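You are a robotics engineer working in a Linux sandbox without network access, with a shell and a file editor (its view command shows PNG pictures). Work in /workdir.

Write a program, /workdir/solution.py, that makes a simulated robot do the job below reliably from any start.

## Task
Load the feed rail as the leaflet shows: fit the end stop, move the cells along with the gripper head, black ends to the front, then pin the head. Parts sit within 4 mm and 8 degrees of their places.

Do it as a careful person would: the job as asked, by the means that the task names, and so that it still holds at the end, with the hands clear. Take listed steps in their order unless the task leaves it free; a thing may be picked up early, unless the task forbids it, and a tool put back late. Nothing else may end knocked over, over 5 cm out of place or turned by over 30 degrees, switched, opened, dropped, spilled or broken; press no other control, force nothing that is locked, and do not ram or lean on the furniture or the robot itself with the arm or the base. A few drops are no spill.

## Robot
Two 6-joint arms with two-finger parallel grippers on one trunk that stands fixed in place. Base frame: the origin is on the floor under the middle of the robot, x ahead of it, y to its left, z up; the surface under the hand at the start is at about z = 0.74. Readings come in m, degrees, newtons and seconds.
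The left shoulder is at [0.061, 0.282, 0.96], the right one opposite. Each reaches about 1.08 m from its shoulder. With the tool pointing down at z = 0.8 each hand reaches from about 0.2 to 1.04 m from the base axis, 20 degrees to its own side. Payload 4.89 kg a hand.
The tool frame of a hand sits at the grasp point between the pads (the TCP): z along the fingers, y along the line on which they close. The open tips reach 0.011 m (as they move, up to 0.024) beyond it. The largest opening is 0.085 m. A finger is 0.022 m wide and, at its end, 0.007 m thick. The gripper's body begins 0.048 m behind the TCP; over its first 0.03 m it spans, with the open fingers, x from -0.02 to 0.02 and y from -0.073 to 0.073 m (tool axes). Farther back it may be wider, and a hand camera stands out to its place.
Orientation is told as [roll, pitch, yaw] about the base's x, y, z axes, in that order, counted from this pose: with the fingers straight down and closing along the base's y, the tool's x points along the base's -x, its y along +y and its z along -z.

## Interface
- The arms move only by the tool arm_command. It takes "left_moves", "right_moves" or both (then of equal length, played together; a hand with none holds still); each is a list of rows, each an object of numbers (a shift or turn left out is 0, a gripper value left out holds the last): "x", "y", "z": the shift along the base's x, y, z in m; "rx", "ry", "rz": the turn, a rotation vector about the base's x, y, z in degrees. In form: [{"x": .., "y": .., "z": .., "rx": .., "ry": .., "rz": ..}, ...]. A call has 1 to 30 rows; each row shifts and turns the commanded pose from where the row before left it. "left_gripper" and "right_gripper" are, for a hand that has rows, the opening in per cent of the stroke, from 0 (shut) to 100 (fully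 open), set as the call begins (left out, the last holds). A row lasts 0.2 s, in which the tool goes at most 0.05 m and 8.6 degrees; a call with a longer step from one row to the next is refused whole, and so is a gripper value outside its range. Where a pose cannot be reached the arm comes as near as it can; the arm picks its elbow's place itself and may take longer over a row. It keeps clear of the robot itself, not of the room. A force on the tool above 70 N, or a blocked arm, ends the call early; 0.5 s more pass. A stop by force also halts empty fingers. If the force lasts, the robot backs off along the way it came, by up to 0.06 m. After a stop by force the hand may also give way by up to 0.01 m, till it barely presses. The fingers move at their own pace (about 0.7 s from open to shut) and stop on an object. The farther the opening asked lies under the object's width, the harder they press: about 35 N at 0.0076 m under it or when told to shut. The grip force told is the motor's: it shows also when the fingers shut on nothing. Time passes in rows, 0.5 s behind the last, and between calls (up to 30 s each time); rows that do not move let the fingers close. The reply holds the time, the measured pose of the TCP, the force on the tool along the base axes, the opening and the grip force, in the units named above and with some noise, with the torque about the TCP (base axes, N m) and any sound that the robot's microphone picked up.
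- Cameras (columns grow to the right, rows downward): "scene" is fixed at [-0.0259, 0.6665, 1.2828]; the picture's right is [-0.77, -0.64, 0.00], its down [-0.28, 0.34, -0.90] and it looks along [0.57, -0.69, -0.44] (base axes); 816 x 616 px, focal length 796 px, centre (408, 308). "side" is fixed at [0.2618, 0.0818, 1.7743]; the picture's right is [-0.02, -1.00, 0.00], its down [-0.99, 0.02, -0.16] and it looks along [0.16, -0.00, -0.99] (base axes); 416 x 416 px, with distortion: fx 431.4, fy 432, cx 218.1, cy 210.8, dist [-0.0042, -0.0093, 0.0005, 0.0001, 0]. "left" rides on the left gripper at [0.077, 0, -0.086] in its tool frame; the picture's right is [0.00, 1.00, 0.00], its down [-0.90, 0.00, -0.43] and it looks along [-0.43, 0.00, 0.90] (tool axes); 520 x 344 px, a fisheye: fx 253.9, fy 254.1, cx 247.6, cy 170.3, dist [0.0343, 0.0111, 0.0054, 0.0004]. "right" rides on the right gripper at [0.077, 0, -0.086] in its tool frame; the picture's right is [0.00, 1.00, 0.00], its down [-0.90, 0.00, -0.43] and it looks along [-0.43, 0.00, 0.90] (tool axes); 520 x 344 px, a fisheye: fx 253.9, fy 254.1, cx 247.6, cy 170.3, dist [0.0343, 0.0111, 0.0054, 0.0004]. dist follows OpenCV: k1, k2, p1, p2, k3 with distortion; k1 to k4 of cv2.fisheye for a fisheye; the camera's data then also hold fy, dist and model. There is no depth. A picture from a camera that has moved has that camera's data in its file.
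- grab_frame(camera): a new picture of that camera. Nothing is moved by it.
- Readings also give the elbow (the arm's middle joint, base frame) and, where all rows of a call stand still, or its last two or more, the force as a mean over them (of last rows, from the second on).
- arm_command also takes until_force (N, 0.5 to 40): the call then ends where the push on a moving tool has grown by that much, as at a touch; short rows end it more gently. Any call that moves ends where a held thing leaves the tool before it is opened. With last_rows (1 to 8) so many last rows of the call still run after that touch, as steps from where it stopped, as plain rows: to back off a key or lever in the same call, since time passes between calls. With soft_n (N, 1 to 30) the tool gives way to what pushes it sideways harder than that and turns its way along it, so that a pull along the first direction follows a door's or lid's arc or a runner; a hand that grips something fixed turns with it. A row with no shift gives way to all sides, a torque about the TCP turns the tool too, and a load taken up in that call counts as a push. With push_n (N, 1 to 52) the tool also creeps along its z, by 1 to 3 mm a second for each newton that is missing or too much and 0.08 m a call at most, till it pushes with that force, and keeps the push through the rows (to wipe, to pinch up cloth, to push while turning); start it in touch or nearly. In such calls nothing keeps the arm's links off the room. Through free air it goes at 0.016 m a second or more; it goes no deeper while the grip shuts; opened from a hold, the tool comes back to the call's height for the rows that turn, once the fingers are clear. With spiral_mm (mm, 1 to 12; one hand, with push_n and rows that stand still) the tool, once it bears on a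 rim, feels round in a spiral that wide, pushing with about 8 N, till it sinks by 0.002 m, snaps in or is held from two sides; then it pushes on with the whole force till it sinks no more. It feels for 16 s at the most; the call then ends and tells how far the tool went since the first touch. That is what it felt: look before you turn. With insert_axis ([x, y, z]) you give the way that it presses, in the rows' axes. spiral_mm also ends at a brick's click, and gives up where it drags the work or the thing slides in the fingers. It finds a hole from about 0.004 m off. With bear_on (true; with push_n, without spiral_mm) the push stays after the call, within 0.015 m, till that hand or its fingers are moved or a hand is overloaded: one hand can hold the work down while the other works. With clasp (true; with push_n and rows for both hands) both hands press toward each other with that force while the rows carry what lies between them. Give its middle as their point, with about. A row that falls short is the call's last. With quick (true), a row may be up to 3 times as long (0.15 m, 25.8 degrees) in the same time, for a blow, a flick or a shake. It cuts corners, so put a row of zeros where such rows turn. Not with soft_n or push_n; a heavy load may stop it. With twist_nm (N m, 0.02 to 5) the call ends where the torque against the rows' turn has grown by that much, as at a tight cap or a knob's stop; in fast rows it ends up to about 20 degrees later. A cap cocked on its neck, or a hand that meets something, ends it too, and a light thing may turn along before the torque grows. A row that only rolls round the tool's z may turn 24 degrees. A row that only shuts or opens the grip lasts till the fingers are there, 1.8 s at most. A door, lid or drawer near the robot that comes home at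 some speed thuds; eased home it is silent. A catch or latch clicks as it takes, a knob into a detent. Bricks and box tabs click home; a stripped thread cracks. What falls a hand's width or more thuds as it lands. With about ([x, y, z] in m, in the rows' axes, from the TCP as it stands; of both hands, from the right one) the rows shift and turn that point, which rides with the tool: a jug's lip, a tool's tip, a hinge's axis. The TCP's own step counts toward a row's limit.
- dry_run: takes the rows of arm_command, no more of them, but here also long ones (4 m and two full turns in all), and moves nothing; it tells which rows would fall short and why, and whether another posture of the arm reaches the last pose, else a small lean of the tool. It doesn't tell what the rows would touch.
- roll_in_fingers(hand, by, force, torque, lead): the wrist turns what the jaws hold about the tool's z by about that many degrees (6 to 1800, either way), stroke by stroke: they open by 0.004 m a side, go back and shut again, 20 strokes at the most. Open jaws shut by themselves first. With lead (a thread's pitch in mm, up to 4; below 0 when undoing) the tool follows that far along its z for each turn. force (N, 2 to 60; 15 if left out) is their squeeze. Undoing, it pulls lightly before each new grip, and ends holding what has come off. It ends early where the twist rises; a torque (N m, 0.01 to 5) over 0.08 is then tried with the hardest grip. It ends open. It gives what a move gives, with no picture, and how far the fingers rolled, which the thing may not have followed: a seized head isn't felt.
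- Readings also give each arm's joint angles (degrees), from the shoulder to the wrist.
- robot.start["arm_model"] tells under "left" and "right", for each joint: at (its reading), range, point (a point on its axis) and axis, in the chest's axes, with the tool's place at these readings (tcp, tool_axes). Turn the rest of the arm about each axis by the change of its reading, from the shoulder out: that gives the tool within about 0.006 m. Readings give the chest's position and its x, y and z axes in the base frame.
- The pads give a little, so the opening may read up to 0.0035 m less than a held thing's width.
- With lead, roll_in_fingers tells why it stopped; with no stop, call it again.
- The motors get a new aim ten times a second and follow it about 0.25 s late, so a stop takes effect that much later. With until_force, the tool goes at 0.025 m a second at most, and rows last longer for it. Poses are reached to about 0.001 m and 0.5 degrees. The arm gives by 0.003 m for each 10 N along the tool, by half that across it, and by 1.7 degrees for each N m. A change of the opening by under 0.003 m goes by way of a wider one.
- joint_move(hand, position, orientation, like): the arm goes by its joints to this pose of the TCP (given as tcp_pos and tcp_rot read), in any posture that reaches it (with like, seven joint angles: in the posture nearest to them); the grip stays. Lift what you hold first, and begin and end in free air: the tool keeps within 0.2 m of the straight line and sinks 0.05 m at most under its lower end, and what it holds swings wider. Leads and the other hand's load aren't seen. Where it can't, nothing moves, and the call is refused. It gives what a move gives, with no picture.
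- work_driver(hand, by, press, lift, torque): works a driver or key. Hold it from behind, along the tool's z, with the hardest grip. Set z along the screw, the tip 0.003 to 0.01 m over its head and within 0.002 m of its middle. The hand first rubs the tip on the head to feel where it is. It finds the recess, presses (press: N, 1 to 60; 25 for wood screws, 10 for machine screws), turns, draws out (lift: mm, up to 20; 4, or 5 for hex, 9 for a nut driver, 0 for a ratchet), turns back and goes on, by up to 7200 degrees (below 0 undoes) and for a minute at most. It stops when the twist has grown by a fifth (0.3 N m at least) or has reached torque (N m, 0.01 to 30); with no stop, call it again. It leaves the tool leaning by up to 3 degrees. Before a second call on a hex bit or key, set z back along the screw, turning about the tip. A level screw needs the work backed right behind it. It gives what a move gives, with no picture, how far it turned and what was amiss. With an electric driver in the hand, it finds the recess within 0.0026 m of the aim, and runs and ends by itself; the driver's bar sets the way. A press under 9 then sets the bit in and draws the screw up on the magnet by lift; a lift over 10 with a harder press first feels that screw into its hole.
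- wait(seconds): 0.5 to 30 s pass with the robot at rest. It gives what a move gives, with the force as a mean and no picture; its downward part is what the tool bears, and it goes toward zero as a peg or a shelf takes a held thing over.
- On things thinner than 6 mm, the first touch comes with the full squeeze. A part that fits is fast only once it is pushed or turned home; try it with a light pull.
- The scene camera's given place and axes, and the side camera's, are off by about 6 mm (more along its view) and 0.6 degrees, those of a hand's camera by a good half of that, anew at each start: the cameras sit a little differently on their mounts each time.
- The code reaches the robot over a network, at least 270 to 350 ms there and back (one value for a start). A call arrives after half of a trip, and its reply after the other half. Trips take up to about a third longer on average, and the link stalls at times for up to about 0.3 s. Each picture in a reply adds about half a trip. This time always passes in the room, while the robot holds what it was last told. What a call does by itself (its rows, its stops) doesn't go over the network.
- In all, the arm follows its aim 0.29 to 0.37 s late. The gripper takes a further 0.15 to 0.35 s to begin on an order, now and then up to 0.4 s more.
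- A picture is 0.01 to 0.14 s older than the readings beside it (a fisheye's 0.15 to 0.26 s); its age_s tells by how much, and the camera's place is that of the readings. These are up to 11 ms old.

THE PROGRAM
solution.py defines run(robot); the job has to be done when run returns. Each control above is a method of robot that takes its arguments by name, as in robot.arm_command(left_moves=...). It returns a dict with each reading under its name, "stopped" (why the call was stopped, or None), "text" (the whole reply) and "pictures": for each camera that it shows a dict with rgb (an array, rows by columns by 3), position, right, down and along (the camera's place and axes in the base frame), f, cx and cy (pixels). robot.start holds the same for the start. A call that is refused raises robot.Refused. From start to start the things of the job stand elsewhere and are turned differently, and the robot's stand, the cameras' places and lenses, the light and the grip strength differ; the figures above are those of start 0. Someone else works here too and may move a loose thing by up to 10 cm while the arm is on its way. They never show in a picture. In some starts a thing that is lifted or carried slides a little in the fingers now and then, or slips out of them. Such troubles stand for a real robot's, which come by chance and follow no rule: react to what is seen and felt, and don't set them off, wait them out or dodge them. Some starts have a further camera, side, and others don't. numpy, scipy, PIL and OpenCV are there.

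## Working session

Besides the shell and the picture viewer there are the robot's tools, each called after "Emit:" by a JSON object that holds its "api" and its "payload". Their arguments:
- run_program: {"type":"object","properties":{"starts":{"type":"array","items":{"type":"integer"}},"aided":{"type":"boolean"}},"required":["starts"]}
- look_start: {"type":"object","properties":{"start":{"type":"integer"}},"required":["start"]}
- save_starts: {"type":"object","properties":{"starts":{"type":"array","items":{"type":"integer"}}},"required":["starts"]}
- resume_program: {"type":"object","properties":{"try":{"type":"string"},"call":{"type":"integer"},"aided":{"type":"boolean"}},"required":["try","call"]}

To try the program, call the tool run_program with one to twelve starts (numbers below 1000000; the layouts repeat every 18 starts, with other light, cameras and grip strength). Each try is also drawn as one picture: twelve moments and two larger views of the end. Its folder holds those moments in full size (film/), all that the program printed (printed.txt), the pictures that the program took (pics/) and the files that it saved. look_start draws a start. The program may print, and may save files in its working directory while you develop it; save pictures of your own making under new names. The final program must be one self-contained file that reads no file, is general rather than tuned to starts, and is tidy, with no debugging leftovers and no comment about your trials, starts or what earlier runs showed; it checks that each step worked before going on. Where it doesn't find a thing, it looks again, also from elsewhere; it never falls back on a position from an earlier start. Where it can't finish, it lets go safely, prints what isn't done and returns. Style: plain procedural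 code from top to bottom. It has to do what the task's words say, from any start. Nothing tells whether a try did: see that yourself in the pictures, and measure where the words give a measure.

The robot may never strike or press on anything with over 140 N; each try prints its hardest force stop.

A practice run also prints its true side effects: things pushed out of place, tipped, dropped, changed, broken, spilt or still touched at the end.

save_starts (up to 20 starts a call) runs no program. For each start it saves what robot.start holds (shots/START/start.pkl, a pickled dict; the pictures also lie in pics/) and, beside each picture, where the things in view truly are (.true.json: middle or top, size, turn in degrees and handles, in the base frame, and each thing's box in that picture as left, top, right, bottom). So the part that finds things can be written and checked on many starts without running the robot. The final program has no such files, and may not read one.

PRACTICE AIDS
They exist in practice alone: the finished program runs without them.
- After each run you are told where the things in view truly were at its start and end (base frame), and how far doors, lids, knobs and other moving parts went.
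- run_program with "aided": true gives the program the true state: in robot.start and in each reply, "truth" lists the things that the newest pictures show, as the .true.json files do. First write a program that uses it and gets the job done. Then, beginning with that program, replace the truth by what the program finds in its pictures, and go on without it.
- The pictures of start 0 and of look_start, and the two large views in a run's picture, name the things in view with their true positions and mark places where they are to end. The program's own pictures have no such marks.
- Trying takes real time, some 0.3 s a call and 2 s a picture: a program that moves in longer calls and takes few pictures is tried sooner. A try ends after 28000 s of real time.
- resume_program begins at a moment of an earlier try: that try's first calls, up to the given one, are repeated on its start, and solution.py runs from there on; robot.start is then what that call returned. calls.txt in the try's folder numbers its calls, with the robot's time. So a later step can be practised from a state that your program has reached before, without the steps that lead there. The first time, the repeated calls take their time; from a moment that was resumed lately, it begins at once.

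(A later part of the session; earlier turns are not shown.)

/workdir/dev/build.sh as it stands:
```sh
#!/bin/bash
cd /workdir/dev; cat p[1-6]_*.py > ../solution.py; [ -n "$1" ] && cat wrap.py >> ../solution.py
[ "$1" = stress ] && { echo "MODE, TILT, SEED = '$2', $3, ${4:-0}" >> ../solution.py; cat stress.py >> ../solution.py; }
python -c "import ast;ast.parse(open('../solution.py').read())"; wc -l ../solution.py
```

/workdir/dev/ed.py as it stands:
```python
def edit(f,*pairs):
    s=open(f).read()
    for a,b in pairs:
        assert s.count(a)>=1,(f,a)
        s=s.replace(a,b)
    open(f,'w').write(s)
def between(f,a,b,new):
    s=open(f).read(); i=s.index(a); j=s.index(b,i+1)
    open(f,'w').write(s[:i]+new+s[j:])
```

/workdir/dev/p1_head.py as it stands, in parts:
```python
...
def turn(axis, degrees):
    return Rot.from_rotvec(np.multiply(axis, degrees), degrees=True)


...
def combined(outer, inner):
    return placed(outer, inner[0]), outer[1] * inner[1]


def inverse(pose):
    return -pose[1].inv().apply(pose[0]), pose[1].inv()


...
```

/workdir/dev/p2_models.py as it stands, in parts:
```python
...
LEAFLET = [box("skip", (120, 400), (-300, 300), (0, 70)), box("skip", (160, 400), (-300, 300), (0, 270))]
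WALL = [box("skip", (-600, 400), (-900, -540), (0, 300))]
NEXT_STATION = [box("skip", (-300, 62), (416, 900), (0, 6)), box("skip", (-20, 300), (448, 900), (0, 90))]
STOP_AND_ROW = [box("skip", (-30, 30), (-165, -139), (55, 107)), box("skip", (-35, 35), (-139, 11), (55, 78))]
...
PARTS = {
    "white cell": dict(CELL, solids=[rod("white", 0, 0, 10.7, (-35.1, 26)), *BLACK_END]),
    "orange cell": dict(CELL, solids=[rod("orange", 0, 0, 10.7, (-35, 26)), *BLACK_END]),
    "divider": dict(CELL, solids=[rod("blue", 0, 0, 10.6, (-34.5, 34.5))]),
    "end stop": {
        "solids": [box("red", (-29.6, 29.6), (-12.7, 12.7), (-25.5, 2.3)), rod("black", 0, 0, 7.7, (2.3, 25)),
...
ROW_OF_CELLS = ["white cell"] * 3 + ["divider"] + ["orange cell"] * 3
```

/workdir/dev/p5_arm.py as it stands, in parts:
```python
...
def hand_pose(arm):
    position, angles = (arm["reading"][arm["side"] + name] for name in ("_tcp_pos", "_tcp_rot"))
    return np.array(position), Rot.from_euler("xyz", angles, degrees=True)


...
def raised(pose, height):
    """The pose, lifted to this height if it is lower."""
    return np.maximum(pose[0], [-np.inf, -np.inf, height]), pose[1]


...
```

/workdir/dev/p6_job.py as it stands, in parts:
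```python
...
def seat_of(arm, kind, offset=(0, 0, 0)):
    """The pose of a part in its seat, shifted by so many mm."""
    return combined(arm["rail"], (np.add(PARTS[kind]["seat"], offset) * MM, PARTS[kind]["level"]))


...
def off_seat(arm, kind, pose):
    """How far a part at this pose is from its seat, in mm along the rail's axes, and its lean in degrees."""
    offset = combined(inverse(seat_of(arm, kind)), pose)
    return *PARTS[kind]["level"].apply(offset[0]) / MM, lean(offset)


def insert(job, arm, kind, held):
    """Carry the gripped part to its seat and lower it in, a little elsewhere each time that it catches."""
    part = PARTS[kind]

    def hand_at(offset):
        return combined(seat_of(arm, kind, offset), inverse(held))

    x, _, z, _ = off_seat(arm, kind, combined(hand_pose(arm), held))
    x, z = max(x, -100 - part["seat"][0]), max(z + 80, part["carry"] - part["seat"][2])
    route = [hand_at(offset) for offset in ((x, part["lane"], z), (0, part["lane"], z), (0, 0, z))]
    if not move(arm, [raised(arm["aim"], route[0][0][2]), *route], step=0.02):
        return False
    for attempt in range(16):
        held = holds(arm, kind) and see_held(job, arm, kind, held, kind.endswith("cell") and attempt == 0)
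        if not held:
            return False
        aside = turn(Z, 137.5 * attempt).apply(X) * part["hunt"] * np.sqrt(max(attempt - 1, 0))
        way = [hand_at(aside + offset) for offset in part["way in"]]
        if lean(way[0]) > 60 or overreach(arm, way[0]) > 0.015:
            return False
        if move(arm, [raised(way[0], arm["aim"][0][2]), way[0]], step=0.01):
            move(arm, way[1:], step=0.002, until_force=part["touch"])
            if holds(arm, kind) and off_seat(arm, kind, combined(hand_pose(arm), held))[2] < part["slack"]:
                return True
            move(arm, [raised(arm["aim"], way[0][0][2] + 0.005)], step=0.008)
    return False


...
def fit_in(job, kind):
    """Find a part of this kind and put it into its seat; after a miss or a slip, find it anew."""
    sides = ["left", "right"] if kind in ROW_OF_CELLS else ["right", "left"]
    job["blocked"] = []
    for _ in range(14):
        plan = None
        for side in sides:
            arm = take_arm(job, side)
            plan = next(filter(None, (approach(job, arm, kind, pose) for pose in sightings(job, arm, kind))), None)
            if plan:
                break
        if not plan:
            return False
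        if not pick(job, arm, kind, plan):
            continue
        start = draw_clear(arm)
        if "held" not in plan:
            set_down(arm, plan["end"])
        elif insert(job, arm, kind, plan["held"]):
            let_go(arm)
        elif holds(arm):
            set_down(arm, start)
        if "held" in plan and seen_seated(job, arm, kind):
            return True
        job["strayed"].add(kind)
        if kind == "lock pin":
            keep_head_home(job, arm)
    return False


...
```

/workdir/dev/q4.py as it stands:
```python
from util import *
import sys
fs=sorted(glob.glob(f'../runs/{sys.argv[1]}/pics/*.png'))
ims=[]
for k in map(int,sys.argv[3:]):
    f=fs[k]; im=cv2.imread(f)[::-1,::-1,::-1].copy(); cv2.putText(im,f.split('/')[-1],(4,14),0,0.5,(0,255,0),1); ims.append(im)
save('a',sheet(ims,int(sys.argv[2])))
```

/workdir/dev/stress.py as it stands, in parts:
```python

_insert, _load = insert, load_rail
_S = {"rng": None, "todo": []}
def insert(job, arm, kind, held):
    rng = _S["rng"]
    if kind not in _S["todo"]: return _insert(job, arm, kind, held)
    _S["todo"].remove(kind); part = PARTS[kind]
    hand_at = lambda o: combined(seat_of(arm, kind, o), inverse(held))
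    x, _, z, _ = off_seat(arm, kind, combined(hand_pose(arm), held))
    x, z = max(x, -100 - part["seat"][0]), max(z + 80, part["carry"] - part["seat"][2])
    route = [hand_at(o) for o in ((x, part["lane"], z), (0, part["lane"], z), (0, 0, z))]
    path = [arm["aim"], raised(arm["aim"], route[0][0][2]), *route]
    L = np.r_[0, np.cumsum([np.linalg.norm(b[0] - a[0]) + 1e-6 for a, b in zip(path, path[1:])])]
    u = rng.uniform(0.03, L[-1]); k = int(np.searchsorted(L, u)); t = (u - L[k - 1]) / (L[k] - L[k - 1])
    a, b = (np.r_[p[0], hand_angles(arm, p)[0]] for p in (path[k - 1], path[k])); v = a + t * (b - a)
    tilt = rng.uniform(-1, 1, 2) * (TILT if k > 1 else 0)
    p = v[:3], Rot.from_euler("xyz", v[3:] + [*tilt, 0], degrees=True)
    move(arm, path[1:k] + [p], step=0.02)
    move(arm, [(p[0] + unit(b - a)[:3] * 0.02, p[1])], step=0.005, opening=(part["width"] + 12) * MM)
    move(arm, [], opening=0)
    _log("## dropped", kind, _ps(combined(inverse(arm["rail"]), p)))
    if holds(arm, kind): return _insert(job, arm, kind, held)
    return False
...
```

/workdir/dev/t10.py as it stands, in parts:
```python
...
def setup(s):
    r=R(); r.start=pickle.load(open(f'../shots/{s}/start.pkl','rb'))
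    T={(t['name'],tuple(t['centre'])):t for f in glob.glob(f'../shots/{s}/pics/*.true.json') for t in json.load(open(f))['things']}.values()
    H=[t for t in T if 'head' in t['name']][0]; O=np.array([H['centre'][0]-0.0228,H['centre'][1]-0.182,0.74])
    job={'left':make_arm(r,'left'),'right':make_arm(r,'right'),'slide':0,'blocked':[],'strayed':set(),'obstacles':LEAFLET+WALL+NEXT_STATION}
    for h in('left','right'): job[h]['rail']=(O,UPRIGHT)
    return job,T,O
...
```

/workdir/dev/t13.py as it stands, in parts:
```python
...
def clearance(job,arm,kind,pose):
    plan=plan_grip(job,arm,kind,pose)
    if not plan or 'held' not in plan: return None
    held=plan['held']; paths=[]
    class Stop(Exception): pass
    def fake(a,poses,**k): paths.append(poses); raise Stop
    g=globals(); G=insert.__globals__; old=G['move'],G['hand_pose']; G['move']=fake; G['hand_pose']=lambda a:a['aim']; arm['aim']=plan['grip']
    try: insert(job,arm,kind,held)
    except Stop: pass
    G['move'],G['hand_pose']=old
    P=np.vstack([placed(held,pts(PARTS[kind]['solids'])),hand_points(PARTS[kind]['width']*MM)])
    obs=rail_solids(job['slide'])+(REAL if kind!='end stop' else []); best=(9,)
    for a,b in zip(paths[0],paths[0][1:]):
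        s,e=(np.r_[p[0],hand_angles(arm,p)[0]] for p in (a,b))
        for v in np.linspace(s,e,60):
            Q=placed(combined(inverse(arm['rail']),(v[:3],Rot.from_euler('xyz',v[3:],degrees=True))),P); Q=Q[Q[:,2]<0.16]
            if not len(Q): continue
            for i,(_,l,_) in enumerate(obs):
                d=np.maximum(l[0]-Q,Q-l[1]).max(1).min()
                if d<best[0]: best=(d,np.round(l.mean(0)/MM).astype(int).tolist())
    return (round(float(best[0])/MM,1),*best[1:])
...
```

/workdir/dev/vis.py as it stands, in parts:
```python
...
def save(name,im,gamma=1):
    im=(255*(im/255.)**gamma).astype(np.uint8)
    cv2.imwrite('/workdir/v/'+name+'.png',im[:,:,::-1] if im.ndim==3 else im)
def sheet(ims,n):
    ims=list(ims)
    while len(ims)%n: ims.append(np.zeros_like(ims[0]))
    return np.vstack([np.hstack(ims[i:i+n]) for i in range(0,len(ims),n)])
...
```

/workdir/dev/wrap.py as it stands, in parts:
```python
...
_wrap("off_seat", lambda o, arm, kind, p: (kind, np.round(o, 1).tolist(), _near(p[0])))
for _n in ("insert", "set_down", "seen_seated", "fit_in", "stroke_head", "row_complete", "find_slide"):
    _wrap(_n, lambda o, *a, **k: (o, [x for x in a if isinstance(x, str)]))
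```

```bash
cd /workdir/dev; export OMP_NUM_THREADS=1; python - <<'E'
from ed import *
between('p6_job.py','def insert(job, arm, kind, held):','    for attempt in range(16):','''def hand_at_seat(arm, kind, held, offset):
    """The pose of the hand that has the held part so many mm from its seat."""
    return combined(seat_of(arm, kind, offset), inverse(held))


def carry(arm, kind, held):
    """Carry the gripped part till it is over its seat; from beyond the rail's ends it goes round by the front."""
    part = PARTS[kind]
    x, y, z, _ = off_seat(arm, kind, combined(hand_pose(arm), held))
    front, z = -100 - part["seat"][0], max(z + 80, part["carry"] - part["seat"][2])
    offsets = [(max(x, front), part["lane"], z)]
    if x > front and not -175 < y + part["seat"][1] < 205:
        offsets = [(front, y, z + 45 * (y > 0)), (front, part["lane"], z)]
    route = [hand_at_seat(arm, kind, held, offset) for offset in (*offsets, (0, part["lane"], z), (0, 0, z))]
    return move(arm, [raised(arm["aim"], route[0][0][2]), *route], step=0.02)


def insert(job, arm, kind, held):
    """Lower the gripped part into its seat, a little elsewhere each time that it catches."""
    part = PARTS[kind]
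''')
edit('p6_job.py',('way = [hand_at(aside + offset) for offset in part["way in"]]','way = [hand_at_seat(arm, kind, held, aside + offset) for offset in part["way in"]]'),
('elif insert(job, arm, kind, plan["held"]):','elif carry(arm, kind, plan["held"]) and insert(job, arm, kind, plan["held"]):'))
edit('t13.py',('try: insert(job,arm,kind,held)','try: carry(arm,kind,held)'))
edit('wrap.py',('("insert", "set_down"','("carry", "insert", "set_down"'))
between('stress.py','_insert, _load','    L = np.r_','''_carry, _load = carry, load_rail
_S = {"rng": None, "todo": []}
def carry(arm, kind, held):
    global move
    rng = _S["rng"]
    if kind not in _S["todo"]: return _carry(arm, kind, held)
    _S["todo"].remove(kind); part = PARTS[kind]
    path, real = [arm["aim"]], move
    move = lambda a, poses, **k: path.extend(poses)
    _carry(arm, kind, held); move = real
''')
edit('stress.py',('return _insert(job, arm, kind, held)','return _carry(arm, kind, held)'))
E
cat > t14.py <<'E'
from t13 import *
from multiprocessing import Pool
def one(a):
    s,kind,rot,z,x,y=a
    job,T,O=setup(s); h='left' if (kind in ROW_OF_CELLS and y>-0.1) or y>0.2 else 'right'
    job['slide']=0.149*(kind=='lock pin'); job['obstacles']=LEAFLET+WALL+NEXT_STATION+(STOP_AND_ROW if kind!='end stop' else [])
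    return a,clearance(job,job[h],kind,(O+[x,y,z],turn(Z,rot[0])*turn(Y,rot[1])))
jobs=[]
spots=[(x,y) for x in (-0.06,-0.03,0,0.04,0.08,0.13) for y in (-0.3,-0.225,0.245,0.3)]+[(x,y) for x in (-0.07,-0.1) for y in (-0.19,-0.1,0,0.2)]+[(0.11,y) for y in (-0.15,0,0.1,0.19)]
for kind,z,rots in (('lock pin',0.033,[(0,0)]),('lock pin',0.009,[(180,90)]),('end stop',0.026,[(0,0),(80,0)]),('white cell',0.0106,[(0,-90),(180,-90),(80,-90)])):
    jobs+=[(0,kind,r,z,x,y) for r in rots for x,y in spots]
    if z!=0.033: jobs+=[(0,kind,r,z+0.056,x,y) for r in rots for x,y in ((0,0.05),(0,0.13),(0,-0.06 if kind=='end stop' else 0.09))]
with Pool(8) as p: res=p.map(one,jobs)
print(len(res),sum(r is None for _,r in res),'without a direct plan')
for a,r in res:
    if r and r[0]<5: print(a[1:],r)
E
python t13.py | grep -v "(10.8" ; python t14.py
```

```text
270 112 without a direct plan
```

```bash
cd /workdir/dev; ./build.sh; cd ..; awk 'length>120' solution.py; cp solution.py dev/old/final2.py; md5sum solution.py
```

```text
1079 ../solution.py
37d5141624a1b8d51dd4893af4c8ee69  solution.py
```

Emit:
{"api": "run_program", "payload": {"starts": [60,61,62,63,64,65,66,67,68,69,70,71], "aided": false}}

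```text
start 60: the program ran to its end; ended at 641 s after 258 calls; force stops 0; side effects: none; picture: runs/021_start60/film.png
truly, at the start (base frame, m): trial cell middle [0.416, 0.116, 0.756], turned -90.0 degrees; trial cell middle [0.416, -0.01, 0.756], turned -90.0 degrees; trial cell middle [0.416, -0.094, 0.756], turned -90.0 degrees; round lot divider middle [0.416, 0.074, 0.756], turned -90.0 degrees; trial cell middle [0.416, 0.158, 0.756], turned -90.0 degrees; trial cell middle [0.416, 0.032, 0.756], turned -90.0 degrees; trial cell middle [0.416, -0.052, 0.756], turned -90.0 degrees; end stop middle [0.32, -0.131, 0.766], turned -69.0 degrees; lock pin middle [0.416, -0.273, 0.773], turned -85.0 degrees; sliding gripper head middle [0.555, 0.132, 0.828], slid to 0.0 (shut 0.0, open 0.149); grooved cell tray middle [0.416, 0.032, 0.744], turned -90.0 degrees; pin block middle [0.416, -0.273, 0.759], turned -85.0 degrees; leaflet middle [0.793, -0.001, 0.873], turned -88.0 degrees
truly, at the end (base frame, m): trial cell middle [0.533, -0.179, 0.807], turned -90.0 degrees; trial cell middle [0.533, -0.137, 0.807], turned -90.0 degrees; trial cell middle [0.533, -0.158, 0.807], turned 90.0 degrees; round lot divider middle [0.533, -0.115, 0.807], turned 90.0 degrees; trial cell middle [0.533, -0.094, 0.807], turned 90.0 degrees; trial cell middle [0.534, -0.051, 0.807], turned 90.0 degrees; trial cell middle [0.533, -0.073, 0.807], turned 90.0 degrees; end stop middle [0.532, -0.203, 0.822], turned -90.0 degrees; lock pin middle [0.611, -0.015, 0.827], turned -90.0 degrees; pin block middle [0.416, -0.272, 0.759], turned -85.0 degrees
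truly, parts that move: sliding gripper head slides from 0 (shut) to 149 (open) mm: 0 at the start, 0 to 149.2 on the way, 148.8 at the end
The rail is loaded and the head is pinned.

start 61: the program ran to its end; ended at 619 s after 254 calls; force stops 0; side effects: none; picture: runs/021_start61/film.png
truly, at the start (base frame, m): trial cell middle [0.452, 0.2, 0.756], turned -96.0 degrees; trial cell middle [0.438, 0.075, 0.756], turned -96.0 degrees; trial cell middle [0.429, -0.009, 0.756], turned -96.0 degrees; round lot divider middle [0.447, 0.158, 0.756], turned -96.0 degrees; trial cell middle [0.457, 0.242, 0.756], turned -96.0 degrees; trial cell middle [0.443, 0.117, 0.756], turned -96.0 degrees; trial cell middle [0.433, 0.033, 0.756], turned -96.0 degrees; end stop middle [0.434, -0.1, 0.766], turned -50.0 degrees; lock pin middle [0.494, -0.133, 0.766], turned 29.0 degrees; sliding gripper head middle [0.605, 0.182, 0.828], slid to 0.0 (shut 0.0, open 0.149); pin block middle [0.449, -0.208, 0.759], turned -90.0 degrees; grooved cell tray middle [0.443, 0.117, 0.744], turned -96.0 degrees; leaflet middle [0.825, 0.1, 0.873], turned -84.0 degrees
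truly, at the end (base frame, m): trial cell middle [0.583, -0.108, 0.807], turned -90.0 degrees; trial cell middle [0.583, -0.086, 0.807], turned -90.0 degrees; trial cell middle [0.583, -0.129, 0.807], turned -90.0 degrees; round lot divider middle [0.583, -0.065, 0.807], turned -90.0 degrees; trial cell middle [0.583, -0.043, 0.807], turned 90.0 degrees; trial cell middle [0.583, -0.021, 0.807], turned -90.0 degrees; trial cell middle [0.583, 0.0, 0.807], turned -90.0 degrees; end stop middle [0.582, -0.153, 0.822], turned -89.0 degrees; lock pin middle [0.66, 0.035, 0.827], turned 12.0 degrees; pin block middle [0.449, -0.208, 0.759], turned -90.0 degrees
truly, parts that move: sliding gripper head slides from 0 (shut) to 149 (open) mm: 0 at the start, 0 to 149.2 on the way, 148.3 at the end
The rail is loaded and the head is pinned.

start 62: the program ran to its end; ended at 634 s after 259 calls; force stops 0; side effects: none; picture: runs/021_start62/film.png
truly, at the start (base frame, m): trial cell middle [0.337, 0.149, 0.756], turned -90.0 degrees; trial cell middle [0.336, 0.023, 0.756], turned -90.0 degrees; trial cell middle [0.336, -0.061, 0.756], turned -90.0 degrees; round lot divider middle [0.337, 0.107, 0.756], turned -90.0 degrees; trial cell middle [0.337, 0.191, 0.756], turned -90.0 degrees; trial cell middle [0.337, 0.065, 0.756], turned -90.0 degrees; trial cell middle [0.336, -0.019, 0.756], turned -90.0 degrees; end stop middle [0.338, -0.159, 0.766], turned -99.0 degrees; lock pin middle [0.385, -0.269, 0.773], turned -79.0 degrees; sliding gripper head middle [0.505, 0.182, 0.828], slid to 0.0 (shut 0.0, open 0.149); leaflet middle [0.733, 0.129, 0.873], turned -93.0 degrees; pin block middle [0.385, -0.269, 0.759], turned -79.0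 degrees; grooved cell tray middle [0.337, 0.065, 0.744], turned -90.0 degrees
truly, at the end (base frame, m): trial cell middle [0.483, -0.129, 0.807], turned -90.0 degrees; trial cell middle [0.483, -0.107, 0.807], turned 90.0 degrees; trial cell middle [0.483, -0.086, 0.807], turned 90.0 degrees; round lot divider middle [0.483, -0.064, 0.807], turned -90.0 degrees; trial cell middle [0.483, -0.043, 0.807], turned -90.0 degrees; trial cell middle [0.481, -0.022, 0.807], turned 90.0 degrees; trial cell middle [0.482, 0.0, 0.807], turned -90.0 degrees; end stop middle [0.483, -0.153, 0.822], turned -91.0 degrees; lock pin middle [0.56, 0.036, 0.828], turned -79.0 degrees; pin block middle [0.385, -0.268, 0.759], turned -79.0 degrees
truly, parts that move: sliding gripper head slides from 0 (shut) to 149 (open) mm: 0 at the start, 0 to 149.2 on the way, 148.1 at the end
The rail is loaded and the head is pinned.

start 63: the program ran to its end; ended at 650 s after 256 calls; force stops 0; side effects: none; picture: runs/021_start63/film.png
truly, at the start (base frame, m): trial cell middle [0.362, 0.159, 0.756], turned -85.0 degrees; trial cell middle [0.372, 0.033, 0.756], turned -85.0 degrees; trial cell middle [0.378, -0.051, 0.756], turned -85.0 degrees; round lot divider middle [0.365, 0.117, 0.756], turned -85.0 degrees; trial cell middle [0.358, 0.2, 0.756], turned -85.0 degrees; trial cell middle [0.368, 0.075, 0.756], turned -85.0 degrees; trial cell middle [0.375, -0.009, 0.756], turned -85.0 degrees; end stop middle [0.386, -0.136, 0.766], turned 157.0 degrees; lock pin middle [0.444, -0.235, 0.773], turned -58.0 degrees; sliding gripper head middle [0.555, 0.182, 0.828], slid to 0.0 (shut 0.0, open 0.149); pin block middle [0.444, -0.235, 0.759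], turned -58.0 degrees; leaflet middle [0.804, -0.082, 0.873], turned -95.0 degrees; grooved cell tray middle [0.368, 0.075, 0.744], turned -85.0 degrees
truly, at the end (base frame, m): trial cell middle [0.533, -0.129, 0.807], turned -90.0 degrees; trial cell middle [0.533, -0.108, 0.807], turned 90.0 degrees; trial cell middle [0.533, -0.087, 0.807], turned 90.0 degrees; round lot divider middle [0.533, -0.065, 0.807], turned -90.0 degrees; trial cell middle [0.533, -0.044, 0.807], turned -90.0 degrees; trial cell middle [0.533, -0.023, 0.807], turned -90.0 degrees; trial cell middle [0.533, -0.001, 0.807], turned -90.0 degrees; end stop middle [0.532, -0.153, 0.822], turned 90.0 degrees; lock pin middle [0.609, 0.035, 0.827], turned -57.0 degrees; pin block middle [0.444, -0.235, 0.759], turned -58.0 degrees
truly, parts that move: sliding gripper head slides from 0 (shut) to 149 (open) mm: 0 at the start, 0 to 149.2 on the way, 149.1 at the end
The rail is loaded and the head is pinned.

start 64: the program ran to its end; ended at 631 s after 254 calls; force stops 0; side effects: none; picture: runs/021_start64/film.png
truly, at the start (base frame, m): trial cell middle [0.356, 0.217, 0.756], turned -98.0 degrees; trial cell middle [0.338, 0.092, 0.756], turned -98.0 degrees; trial cell middle [0.326, 0.009, 0.756], turned -98.0 degrees; round lot divider middle [0.35, 0.175, 0.756], turned -98.0 degrees; trial cell middle [0.362, 0.259, 0.756], turned -98.0 degrees; trial cell middle [0.344, 0.134, 0.756], turned -98.0 degrees; trial cell middle [0.332, 0.051, 0.756], turned -98.0 degrees; end stop middle [0.312, -0.066, 0.766], turned -84.0 degrees; lock pin middle [0.399, -0.279, 0.773], turned -107.0 degrees; sliding gripper head middle [0.505, 0.182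, 0.828], slid to 0.0 (shut 0.0, open 0.149); leaflet middle [0.727, 0.107, 0.873], turned -75.0 degrees; pin block middle [0.399, -0.279, 0.759], turned -107.0 degrees
truly, at the end (base frame, m): trial cell middle [0.482, -0.129, 0.807], turned -90.0 degrees; trial cell middle [0.483, -0.108, 0.807], turned 90.0 degrees; trial cell middle [0.483, -0.087, 0.807], turned 90.0 degrees; round lot divider middle [0.483, -0.065, 0.807], turned -90.0 degrees; trial cell middle [0.483, -0.023, 0.807], turned 90.0 degrees; trial cell middle [0.483, -0.001, 0.807], turned 90.0 degrees; trial cell middle [0.483, -0.044, 0.807], turned -90.0 degrees; end stop middle [0.482, -0.153, 0.822], turned -90.0 degrees; lock pin middle [0.56, 0.034, 0.827], turned -106.0 degrees; pin block middle [0.399, -0.278, 0.759], turned -107.0 degrees
truly, parts that move: sliding gripper head slides from 0 (shut) to 149 (open) mm: 0 at the start, 0 to 149.2 on the way, 149.2 at the end
The rail is loaded and the head is pinned.

start 65: the program ran to its end; ended at 620 s after 254 calls; force stops 0; side effects: none; picture: runs/021_start65/film.png
truly, at the start (base frame, m): trial cell middle [0.433, 0.16, 0.756], turned -94.0 degrees; trial cell middle [0.425, 0.034, 0.756], turned -94.0 degrees; trial cell middle [0.419, -0.05, 0.756], turned -94.0 degrees; round lot divider middle [0.43, 0.118, 0.756], turned -94.0 degrees; trial cell middle [0.436, 0.202, 0.756], turned -94.0 degrees; trial cell middle [0.427, 0.076, 0.756], turned -94.0 degrees; trial cell middle [0.422, -0.008, 0.756], turned -94.0 degrees; end stop middle [0.436, -0.16, 0.766], turned -76.0 degrees; lock pin middle [0.454, -0.237, 0.773], turned -72.0 degrees; sliding gripper head middle [0.605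, 0.182, 0.828], slid to 0.0 (shut 0.0, open 0.149); pin block middle [0.454, -0.237, 0.759], turned -72.0 degrees
truly, at the end (base frame, m): trial cell middle [0.582, -0.108, 0.807], turned -90.0 degrees; trial cell middle [0.582, -0.129, 0.807], turned 90.0 degrees; trial cell middle [0.582, -0.086, 0.807], turned 90.0 degrees; round lot divider middle [0.583, -0.065, 0.807], turned -90.0 degrees; trial cell middle [0.583, -0.044, 0.807], turned 90.0 degrees; trial cell middle [0.583, -0.023, 0.807], turned -90.0 degrees; trial cell middle [0.583, -0.001, 0.807], turned -90.0 degrees; end stop middle [0.582, -0.153, 0.822], turned -90.0 degrees; lock pin middle [0.66, 0.034, 0.827], turned -77.0 degrees; pin block middle [0.454, -0.237, 0.759], turned -72.0 degrees
truly, parts that move: sliding gripper head slides from 0 (shut) to 149 (open) mm: 0 at the start, 0 to 149.2 on the way, 149.2 at the end
The rail is loaded and the head is pinned.

start 66: the program ran to its end; ended at 618 s after 260 calls; force stops 0; side effects: none; picture: runs/021_start66/film.png
truly, at the start (base frame, m): trial cell middle [0.337, 0.064, 0.756], turned -75.0 degrees; trial cell middle [0.37, -0.058, 0.756], turned -75.0 degrees; trial cell middle [0.392, -0.139, 0.756], turned -75.0 degrees; round lot divider middle [0.348, 0.023, 0.756], turned -75.0 degrees; trial cell middle [0.326, 0.104, 0.756], turned -75.0 degrees; trial cell middle [0.359, -0.018, 0.756], turned -75.0 degrees; trial cell middle [0.381, -0.099, 0.756], turned -75.0 degrees; end stop middle [0.396, -0.232, 0.766], turned -179.0 degrees; lock pin middle [0.306, -0.229, 0.773], turned -125.0 degrees; sliding gripper head middle [0.555, 0.082, 0.828], slid to 0.0 (shut 0.0, open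 0.149); leaflet middle [0.777, -0.048, 0.873], turned -87.0 degrees; grooved cell tray middle [0.359, -0.018, 0.744], turned -75.0 degrees; pin block middle [0.306, -0.229, 0.759], turned -125.0 degrees
truly, at the end (base frame, m): trial cell middle [0.532, -0.229, 0.807], turned -90.0 degrees; trial cell middle [0.533, -0.207, 0.807], turned 90.0 degrees; trial cell middle [0.532, -0.185, 0.807], turned 90.0 degrees; round lot divider middle [0.532, -0.164, 0.807], turned -90.0 degrees; trial cell middle [0.532, -0.142, 0.807], turned 90.0 degrees; trial cell middle [0.532, -0.121, 0.807], turned -90.0 degrees; trial cell middle [0.532, -0.1, 0.807], turned -90.0 degrees; end stop middle [0.532, -0.253, 0.822], turned 90.0 degrees; lock pin middle [0.61, -0.065, 0.827], turned -132.0 degrees; pin block middle [0.306, -0.229, 0.759], turned -125.0 degrees
truly, parts that move: sliding gripper head slides from 0 (shut) to 149 (open) mm: 0 at the start, 0 to 149.2 on the way, 148.8 at the end
The rail is loaded and the head is pinned.

start 67: the program ran to its end; ended at 618 s after 255 calls; force stops 0; side effects: none; picture: runs/021_start67/film.png
truly, at the start (base frame, m): trial cell middle [0.387, 0.149, 0.756], turned -85.0 degrees; trial cell middle [0.399, 0.023, 0.756], turned -85.0 degrees; trial cell middle [0.407, -0.06, 0.756], turned -85.0 degrees; round lot divider middle [0.391, 0.107, 0.756], turned -85.0 degrees; trial cell middle [0.383, 0.191, 0.756], turned -85.0 degrees; trial cell middle [0.395, 0.065, 0.756], turned -85.0 degrees; trial cell middle [0.403, -0.018, 0.756], turned -85.0 degrees; end stop middle [0.395, -0.176, 0.766], turned -111.0 degrees; lock pin middle [0.428, -0.268, 0.773], turned -58.0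 degrees; sliding gripper head middle [0.555, 0.182, 0.828], slid to 0.0 (shut 0.0, open 0.149); leaflet middle [0.77, 0.02, 0.873], turned -85.0 degrees; pin block middle [0.428, -0.268, 0.759], turned -58.0 degrees
truly, at the end (base frame, m): trial cell middle [0.534, -0.107, 0.807], turned -90.0 degrees; trial cell middle [0.533, -0.129, 0.807], turned 90.0 degrees; trial cell middle [0.533, -0.086, 0.807], turned 90.0 degrees; round lot divider middle [0.533, -0.065, 0.807], turned -90.0 degrees; trial cell middle [0.533, -0.022, 0.807], turned 90.0 degrees; trial cell middle [0.533, -0.044, 0.807], turned 90.0 degrees; trial cell middle [0.533, 0.0, 0.807], turned -90.0 degrees; end stop middle [0.532, -0.152, 0.822], turned -90.0 degrees; lock pin middle [0.61, 0.036, 0.827], turned -58.0 degrees; pin block middle [0.428, -0.268, 0.759], turned -58.0 degrees
truly, parts that move: sliding gripper head slides from 0 (shut) to 149 (open) mm: 0 at the start, 0 to 149.2 on the way, 149.1 at the end
The rail is loaded and the head is pinned.

start 68: the program ran to its end; ended at 632 s after 252 calls; force stops 0; side effects: none; picture: runs/021_start68/film.png
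truly, at the start (base frame, m): trial cell middle [0.359, 0.221, 0.756], turned -97.0 degrees; trial cell middle [0.344, 0.096, 0.756], turned -97.0 degrees; trial cell middle [0.334, 0.012, 0.756], turned -97.0 degrees; round lot divider middle [0.354, 0.179, 0.756], turned -97.0 degrees; trial cell middle [0.364, 0.263, 0.756], turned -97.0 degrees; trial cell middle [0.349, 0.138, 0.756], turned -97.0 degrees; trial cell middle [0.339, 0.054, 0.756], turned -97.0 degrees; end stop middle [0.343, -0.096, 0.766], turned -94.0 degrees; lock pin middle [0.482, -0.257, 0.773], turned -53.0 degrees; sliding gripper head middle [0.505, 0.182, 0.828], slid to 0.0 (shut 0.0, open 0.149); pin block middle [0.482, -0.257, 0.759], turned -53.0 degrees; leaflet middle [0.769, 0.031, 0.873], turned -87.0 degrees; grooved cell tray middle [0.349, 0.138, 0.744], turned -97.0 degrees
truly, at the end (base frame, m): trial cell middle [0.482, -0.129, 0.807], turned -90.0 degrees; trial cell middle [0.483, -0.085, 0.807], turned -90.0 degrees; trial cell middle [0.483, -0.107, 0.807], turned -90.0 degrees; round lot divider middle [0.483, -0.064, 0.807], turned -90.0 degrees; trial cell middle [0.483, -0.021, 0.807], turned 90.0 degrees; trial cell middle [0.483, 0.0, 0.807], turned 90.0 degrees; trial cell middle [0.483, -0.043, 0.807], turned 90.0 degrees; end stop middle [0.482, -0.153, 0.822], turned -89.0 degrees; lock pin middle [0.561, 0.035, 0.827], turned -55.0 degrees; pin block middle [0.482, -0.256, 0.759], turned -53.0 degrees
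truly, parts that move: sliding gripper head slides from 0 (shut) to 149 (open) mm: 0 at the start, 0 to 149.2 on the way, 149 at the end
The rail is loaded and the head is pinned.

start 69: the program ran to its end; ended at 622 s after 254 calls; force stops 0; side effects: none; picture: runs/021_start69/film.png
truly, at the start (base frame, m): trial cell middle [0.406, 0.163, 0.756], turned -108.0 degrees; trial cell middle [0.367, 0.043, 0.756], turned -108.0 degrees; trial cell middle [0.341, -0.037, 0.756], turned -108.0 degrees; round lot divider middle [0.393, 0.123, 0.756], turned -108.0 degrees; trial cell middle [0.419, 0.203, 0.756], turned -108.0 degrees; trial cell middle [0.38, 0.083, 0.756], turned -108.0 degrees; trial cell middle [0.354, 0.003, 0.756], turned -108.0 degrees; end stop middle [0.374, -0.163, 0.766], turned -108.0 degrees; lock pin middle [0.331, -0.249, 0.773], turned -123.0 degrees; sliding gripper head middle [0.555, 0.132, 0.828], slid to 0.0 (shut 0.0, open 0.149); pin block middle [0.331, -0.249, 0.759], turned -123.0 degrees; leaflet middle [0.775, -0.064, 0.873], turned -100.0 degrees
truly, at the end (base frame, m): trial cell middle [0.532, -0.157, 0.807], turned -90.0 degrees; trial cell middle [0.533, -0.136, 0.807], turned -90.0 degrees; trial cell middle [0.533, -0.179, 0.807], turned -91.0 degrees; round lot divider middle [0.533, -0.115, 0.807], turned -90.0 degrees; trial cell middle [0.533, -0.072, 0.807], turned 90.0 degrees; trial cell middle [0.533, -0.051, 0.807], turned 90.0 degrees; trial cell middle [0.533, -0.093, 0.807], turned -90.0 degrees; end stop middle [0.532, -0.203, 0.822], turned -90.0 degrees; lock pin middle [0.61, -0.015, 0.828], turned -125.0 degrees; pin block middle [0.331, -0.248, 0.759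], turned -123.0 degrees
truly, parts that move: sliding gripper head slides from 0 (shut) to 149 (open) mm: 0 at the start, 0 to 149.2 on the way, 148.8 at the end
The rail is loaded and the head is pinned.

start 70: the program ran to its end; ended at 621 s after 254 calls; force stops 0; side effects: none; picture: runs/021_start70/film.png
truly, at the start (base frame, m): trial cell middle [0.64, 0.159, 0.756], turned -105.0 degrees; trial cell middle [0.607, 0.037, 0.756], turned -105.0 degrees; trial cell middle [0.585, -0.044, 0.756], turned -105.0 degrees; round lot divider middle [0.629, 0.118, 0.756], turned -105.0 degrees; trial cell middle [0.651, 0.199, 0.756], turned -105.0 degrees; trial cell middle [0.618, 0.078, 0.756], turned -105.0 degrees; trial cell middle [0.596, -0.003, 0.756], turned -105.0 degrees; end stop middle [0.628, -0.168, 0.766], turned -80.0 degrees; lock pin middle [0.749, -0.285, 0.773], turned -60.0 degrees; grooved cell tray middle [0.618, 0.078, 0.744], turned -105.0 degrees; sliding gripper head middle [0.805, 0.182, 0.828], slid to 0.0 (shut 0.0, open 0.149); pin block middle [0.749, -0.285, 0.759], turned -60.0 degrees
truly, at the end (base frame, m): trial cell middle [0.783, -0.129, 0.807], turned -90.0 degrees; trial cell middle [0.783, -0.108, 0.807], turned 90.0 degrees; trial cell middle [0.783, -0.087, 0.807], turned 90.0 degrees; round lot divider middle [0.783, -0.065, 0.807], turned -90.0 degrees; trial cell middle [0.783, -0.044, 0.807], turned -90.0 degrees; trial cell middle [0.783, -0.023, 0.807], turned -90.0 degrees; trial cell middle [0.783, -0.001, 0.807], turned -90.0 degrees; end stop middle [0.782, -0.153, 0.822], turned -90.0 degrees; lock pin middle [0.861, 0.035, 0.827], turned -56.0 degrees
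truly, parts that move: sliding gripper head slides from 0 (shut) to 149 (open) mm: 0 at the start, 0 to 149.2 on the way, 149 at the end
The rail is loaded and the head is pinned.

start 71: the program ran to its end; ended at 816 s after 322 calls; force stops 0; side effects: none; picture: runs/021_start71/film.png
truly, at the start (base frame, m): trial cell middle [0.389, 0.142, 0.756], turned -84.0 degrees; trial cell middle [0.402, 0.017, 0.756], turned -84.0 degrees; trial cell middle [0.411, -0.067, 0.756], turned -84.0 degrees; round lot divider middle [0.393, 0.1, 0.756], turned -84.0 degrees; trial cell middle [0.384, 0.184, 0.756], turned -84.0 degrees; trial cell middle [0.398, 0.059, 0.756], turned -84.0 degrees; trial cell middle [0.406, -0.025, 0.756], turned -84.0 degrees; end stop middle [0.515, -0.233, 0.766], turned -114.0 degrees; lock pin middle [0.386, -0.193, 0.773], turned -100.0 degrees; sliding gripper head middle [0.605, 0.182, 0.828], slid to 0.0 (shut 0.0, open 0.149); grooved cell tray middle [0.398, 0.059, 0.744], turned -84.0 degrees; pin block middle [0.386, -0.193, 0.759], turned -100.0 degrees; leaflet middle [0.881, -0.063, 0.873], turned -91.0 degrees
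truly, at the end (base frame, m): trial cell middle [0.583, -0.087, 0.807], turned 90.0 degrees; trial cell middle [0.583, -0.129, 0.807], turned 90.0 degrees; trial cell middle [0.583, -0.108, 0.807], turned -90.0 degrees; round lot divider middle [0.583, -0.065, 0.807], turned -90.0 degrees; trial cell middle [0.582, -0.023, 0.807], turned 90.0 degrees; trial cell middle [0.583, -0.044, 0.807], turned 90.0 degrees; trial cell middle [0.582, -0.001, 0.807], turned -90.0 degrees; end stop middle [0.582, -0.153, 0.822], turned -90.0 degrees; lock pin middle [0.66, 0.035, 0.827], turned -146.0 degrees; pin block middle [0.386, -0.193, 0.759], turned -100.0 degrees
truly, parts that move: sliding gripper head slides from 0 (shut) to 149 (open) mm: 0 at the start, 0 to 149.2 on the way, 148.7 at the end
The rail is loaded and the head is pinned.
```

```bash
cd /workdir/dev; export OMP_NUM_THREADS=1; cat > q5.py <<'E'
from util import *
import sys
ims=[]
for d in sorted(glob.glob(f'../runs/{sys.argv[1]}_*')):
    L=sorted(glob.glob(d+'/pics/*_left.png')); R=sorted(glob.glob(d+'/pics/*_right.png'))
    a=cv2.imread(L[-1])[::-1,::-1,::-1][130:290,150:420]; b=cv2.imread(R[-1])[::-1,::-1,::-1][130:290,210:370]
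    im=(255*(np.hstack([a,b])/255.)**0.75).astype(np.uint8).copy(); cv2.putText(im,d.split('_')[-1]+f' {len(L)}+{len(R)}',(4,14),0,0.5,(0,255,0),1); ims.append(im)
save('b',sheet(ims,3))
E
python q5.py 021; ls ../runs/021_start71/pics/*.png | tail -36 | xargs -n1 basename | tr '\n' ' '; python q4.py 021_start71 3 -28 -27 -26 -21 -19 -14 -8 -4 -1
```

```text
226_left.png 236_left.png 238_left.png 240_left.png 246_left.png 252_left.png 254_left.png 264_left.png 266_left.png 268_left.png 274_left.png 280_left.png 282_left.png 291_left.png 294_right.png 296_right.png 298_right.png 305_right.png 307_right.png 309_right.png 311_right.png 313_right.png 315_right.png 317_right.png 319_right.png 330_right.png 332_right.png 334_right.png 336_right.png 347_right.png 349_right.png 351_right.png 354_right.png 360_right.png 368_right.png 370_right.png 
```

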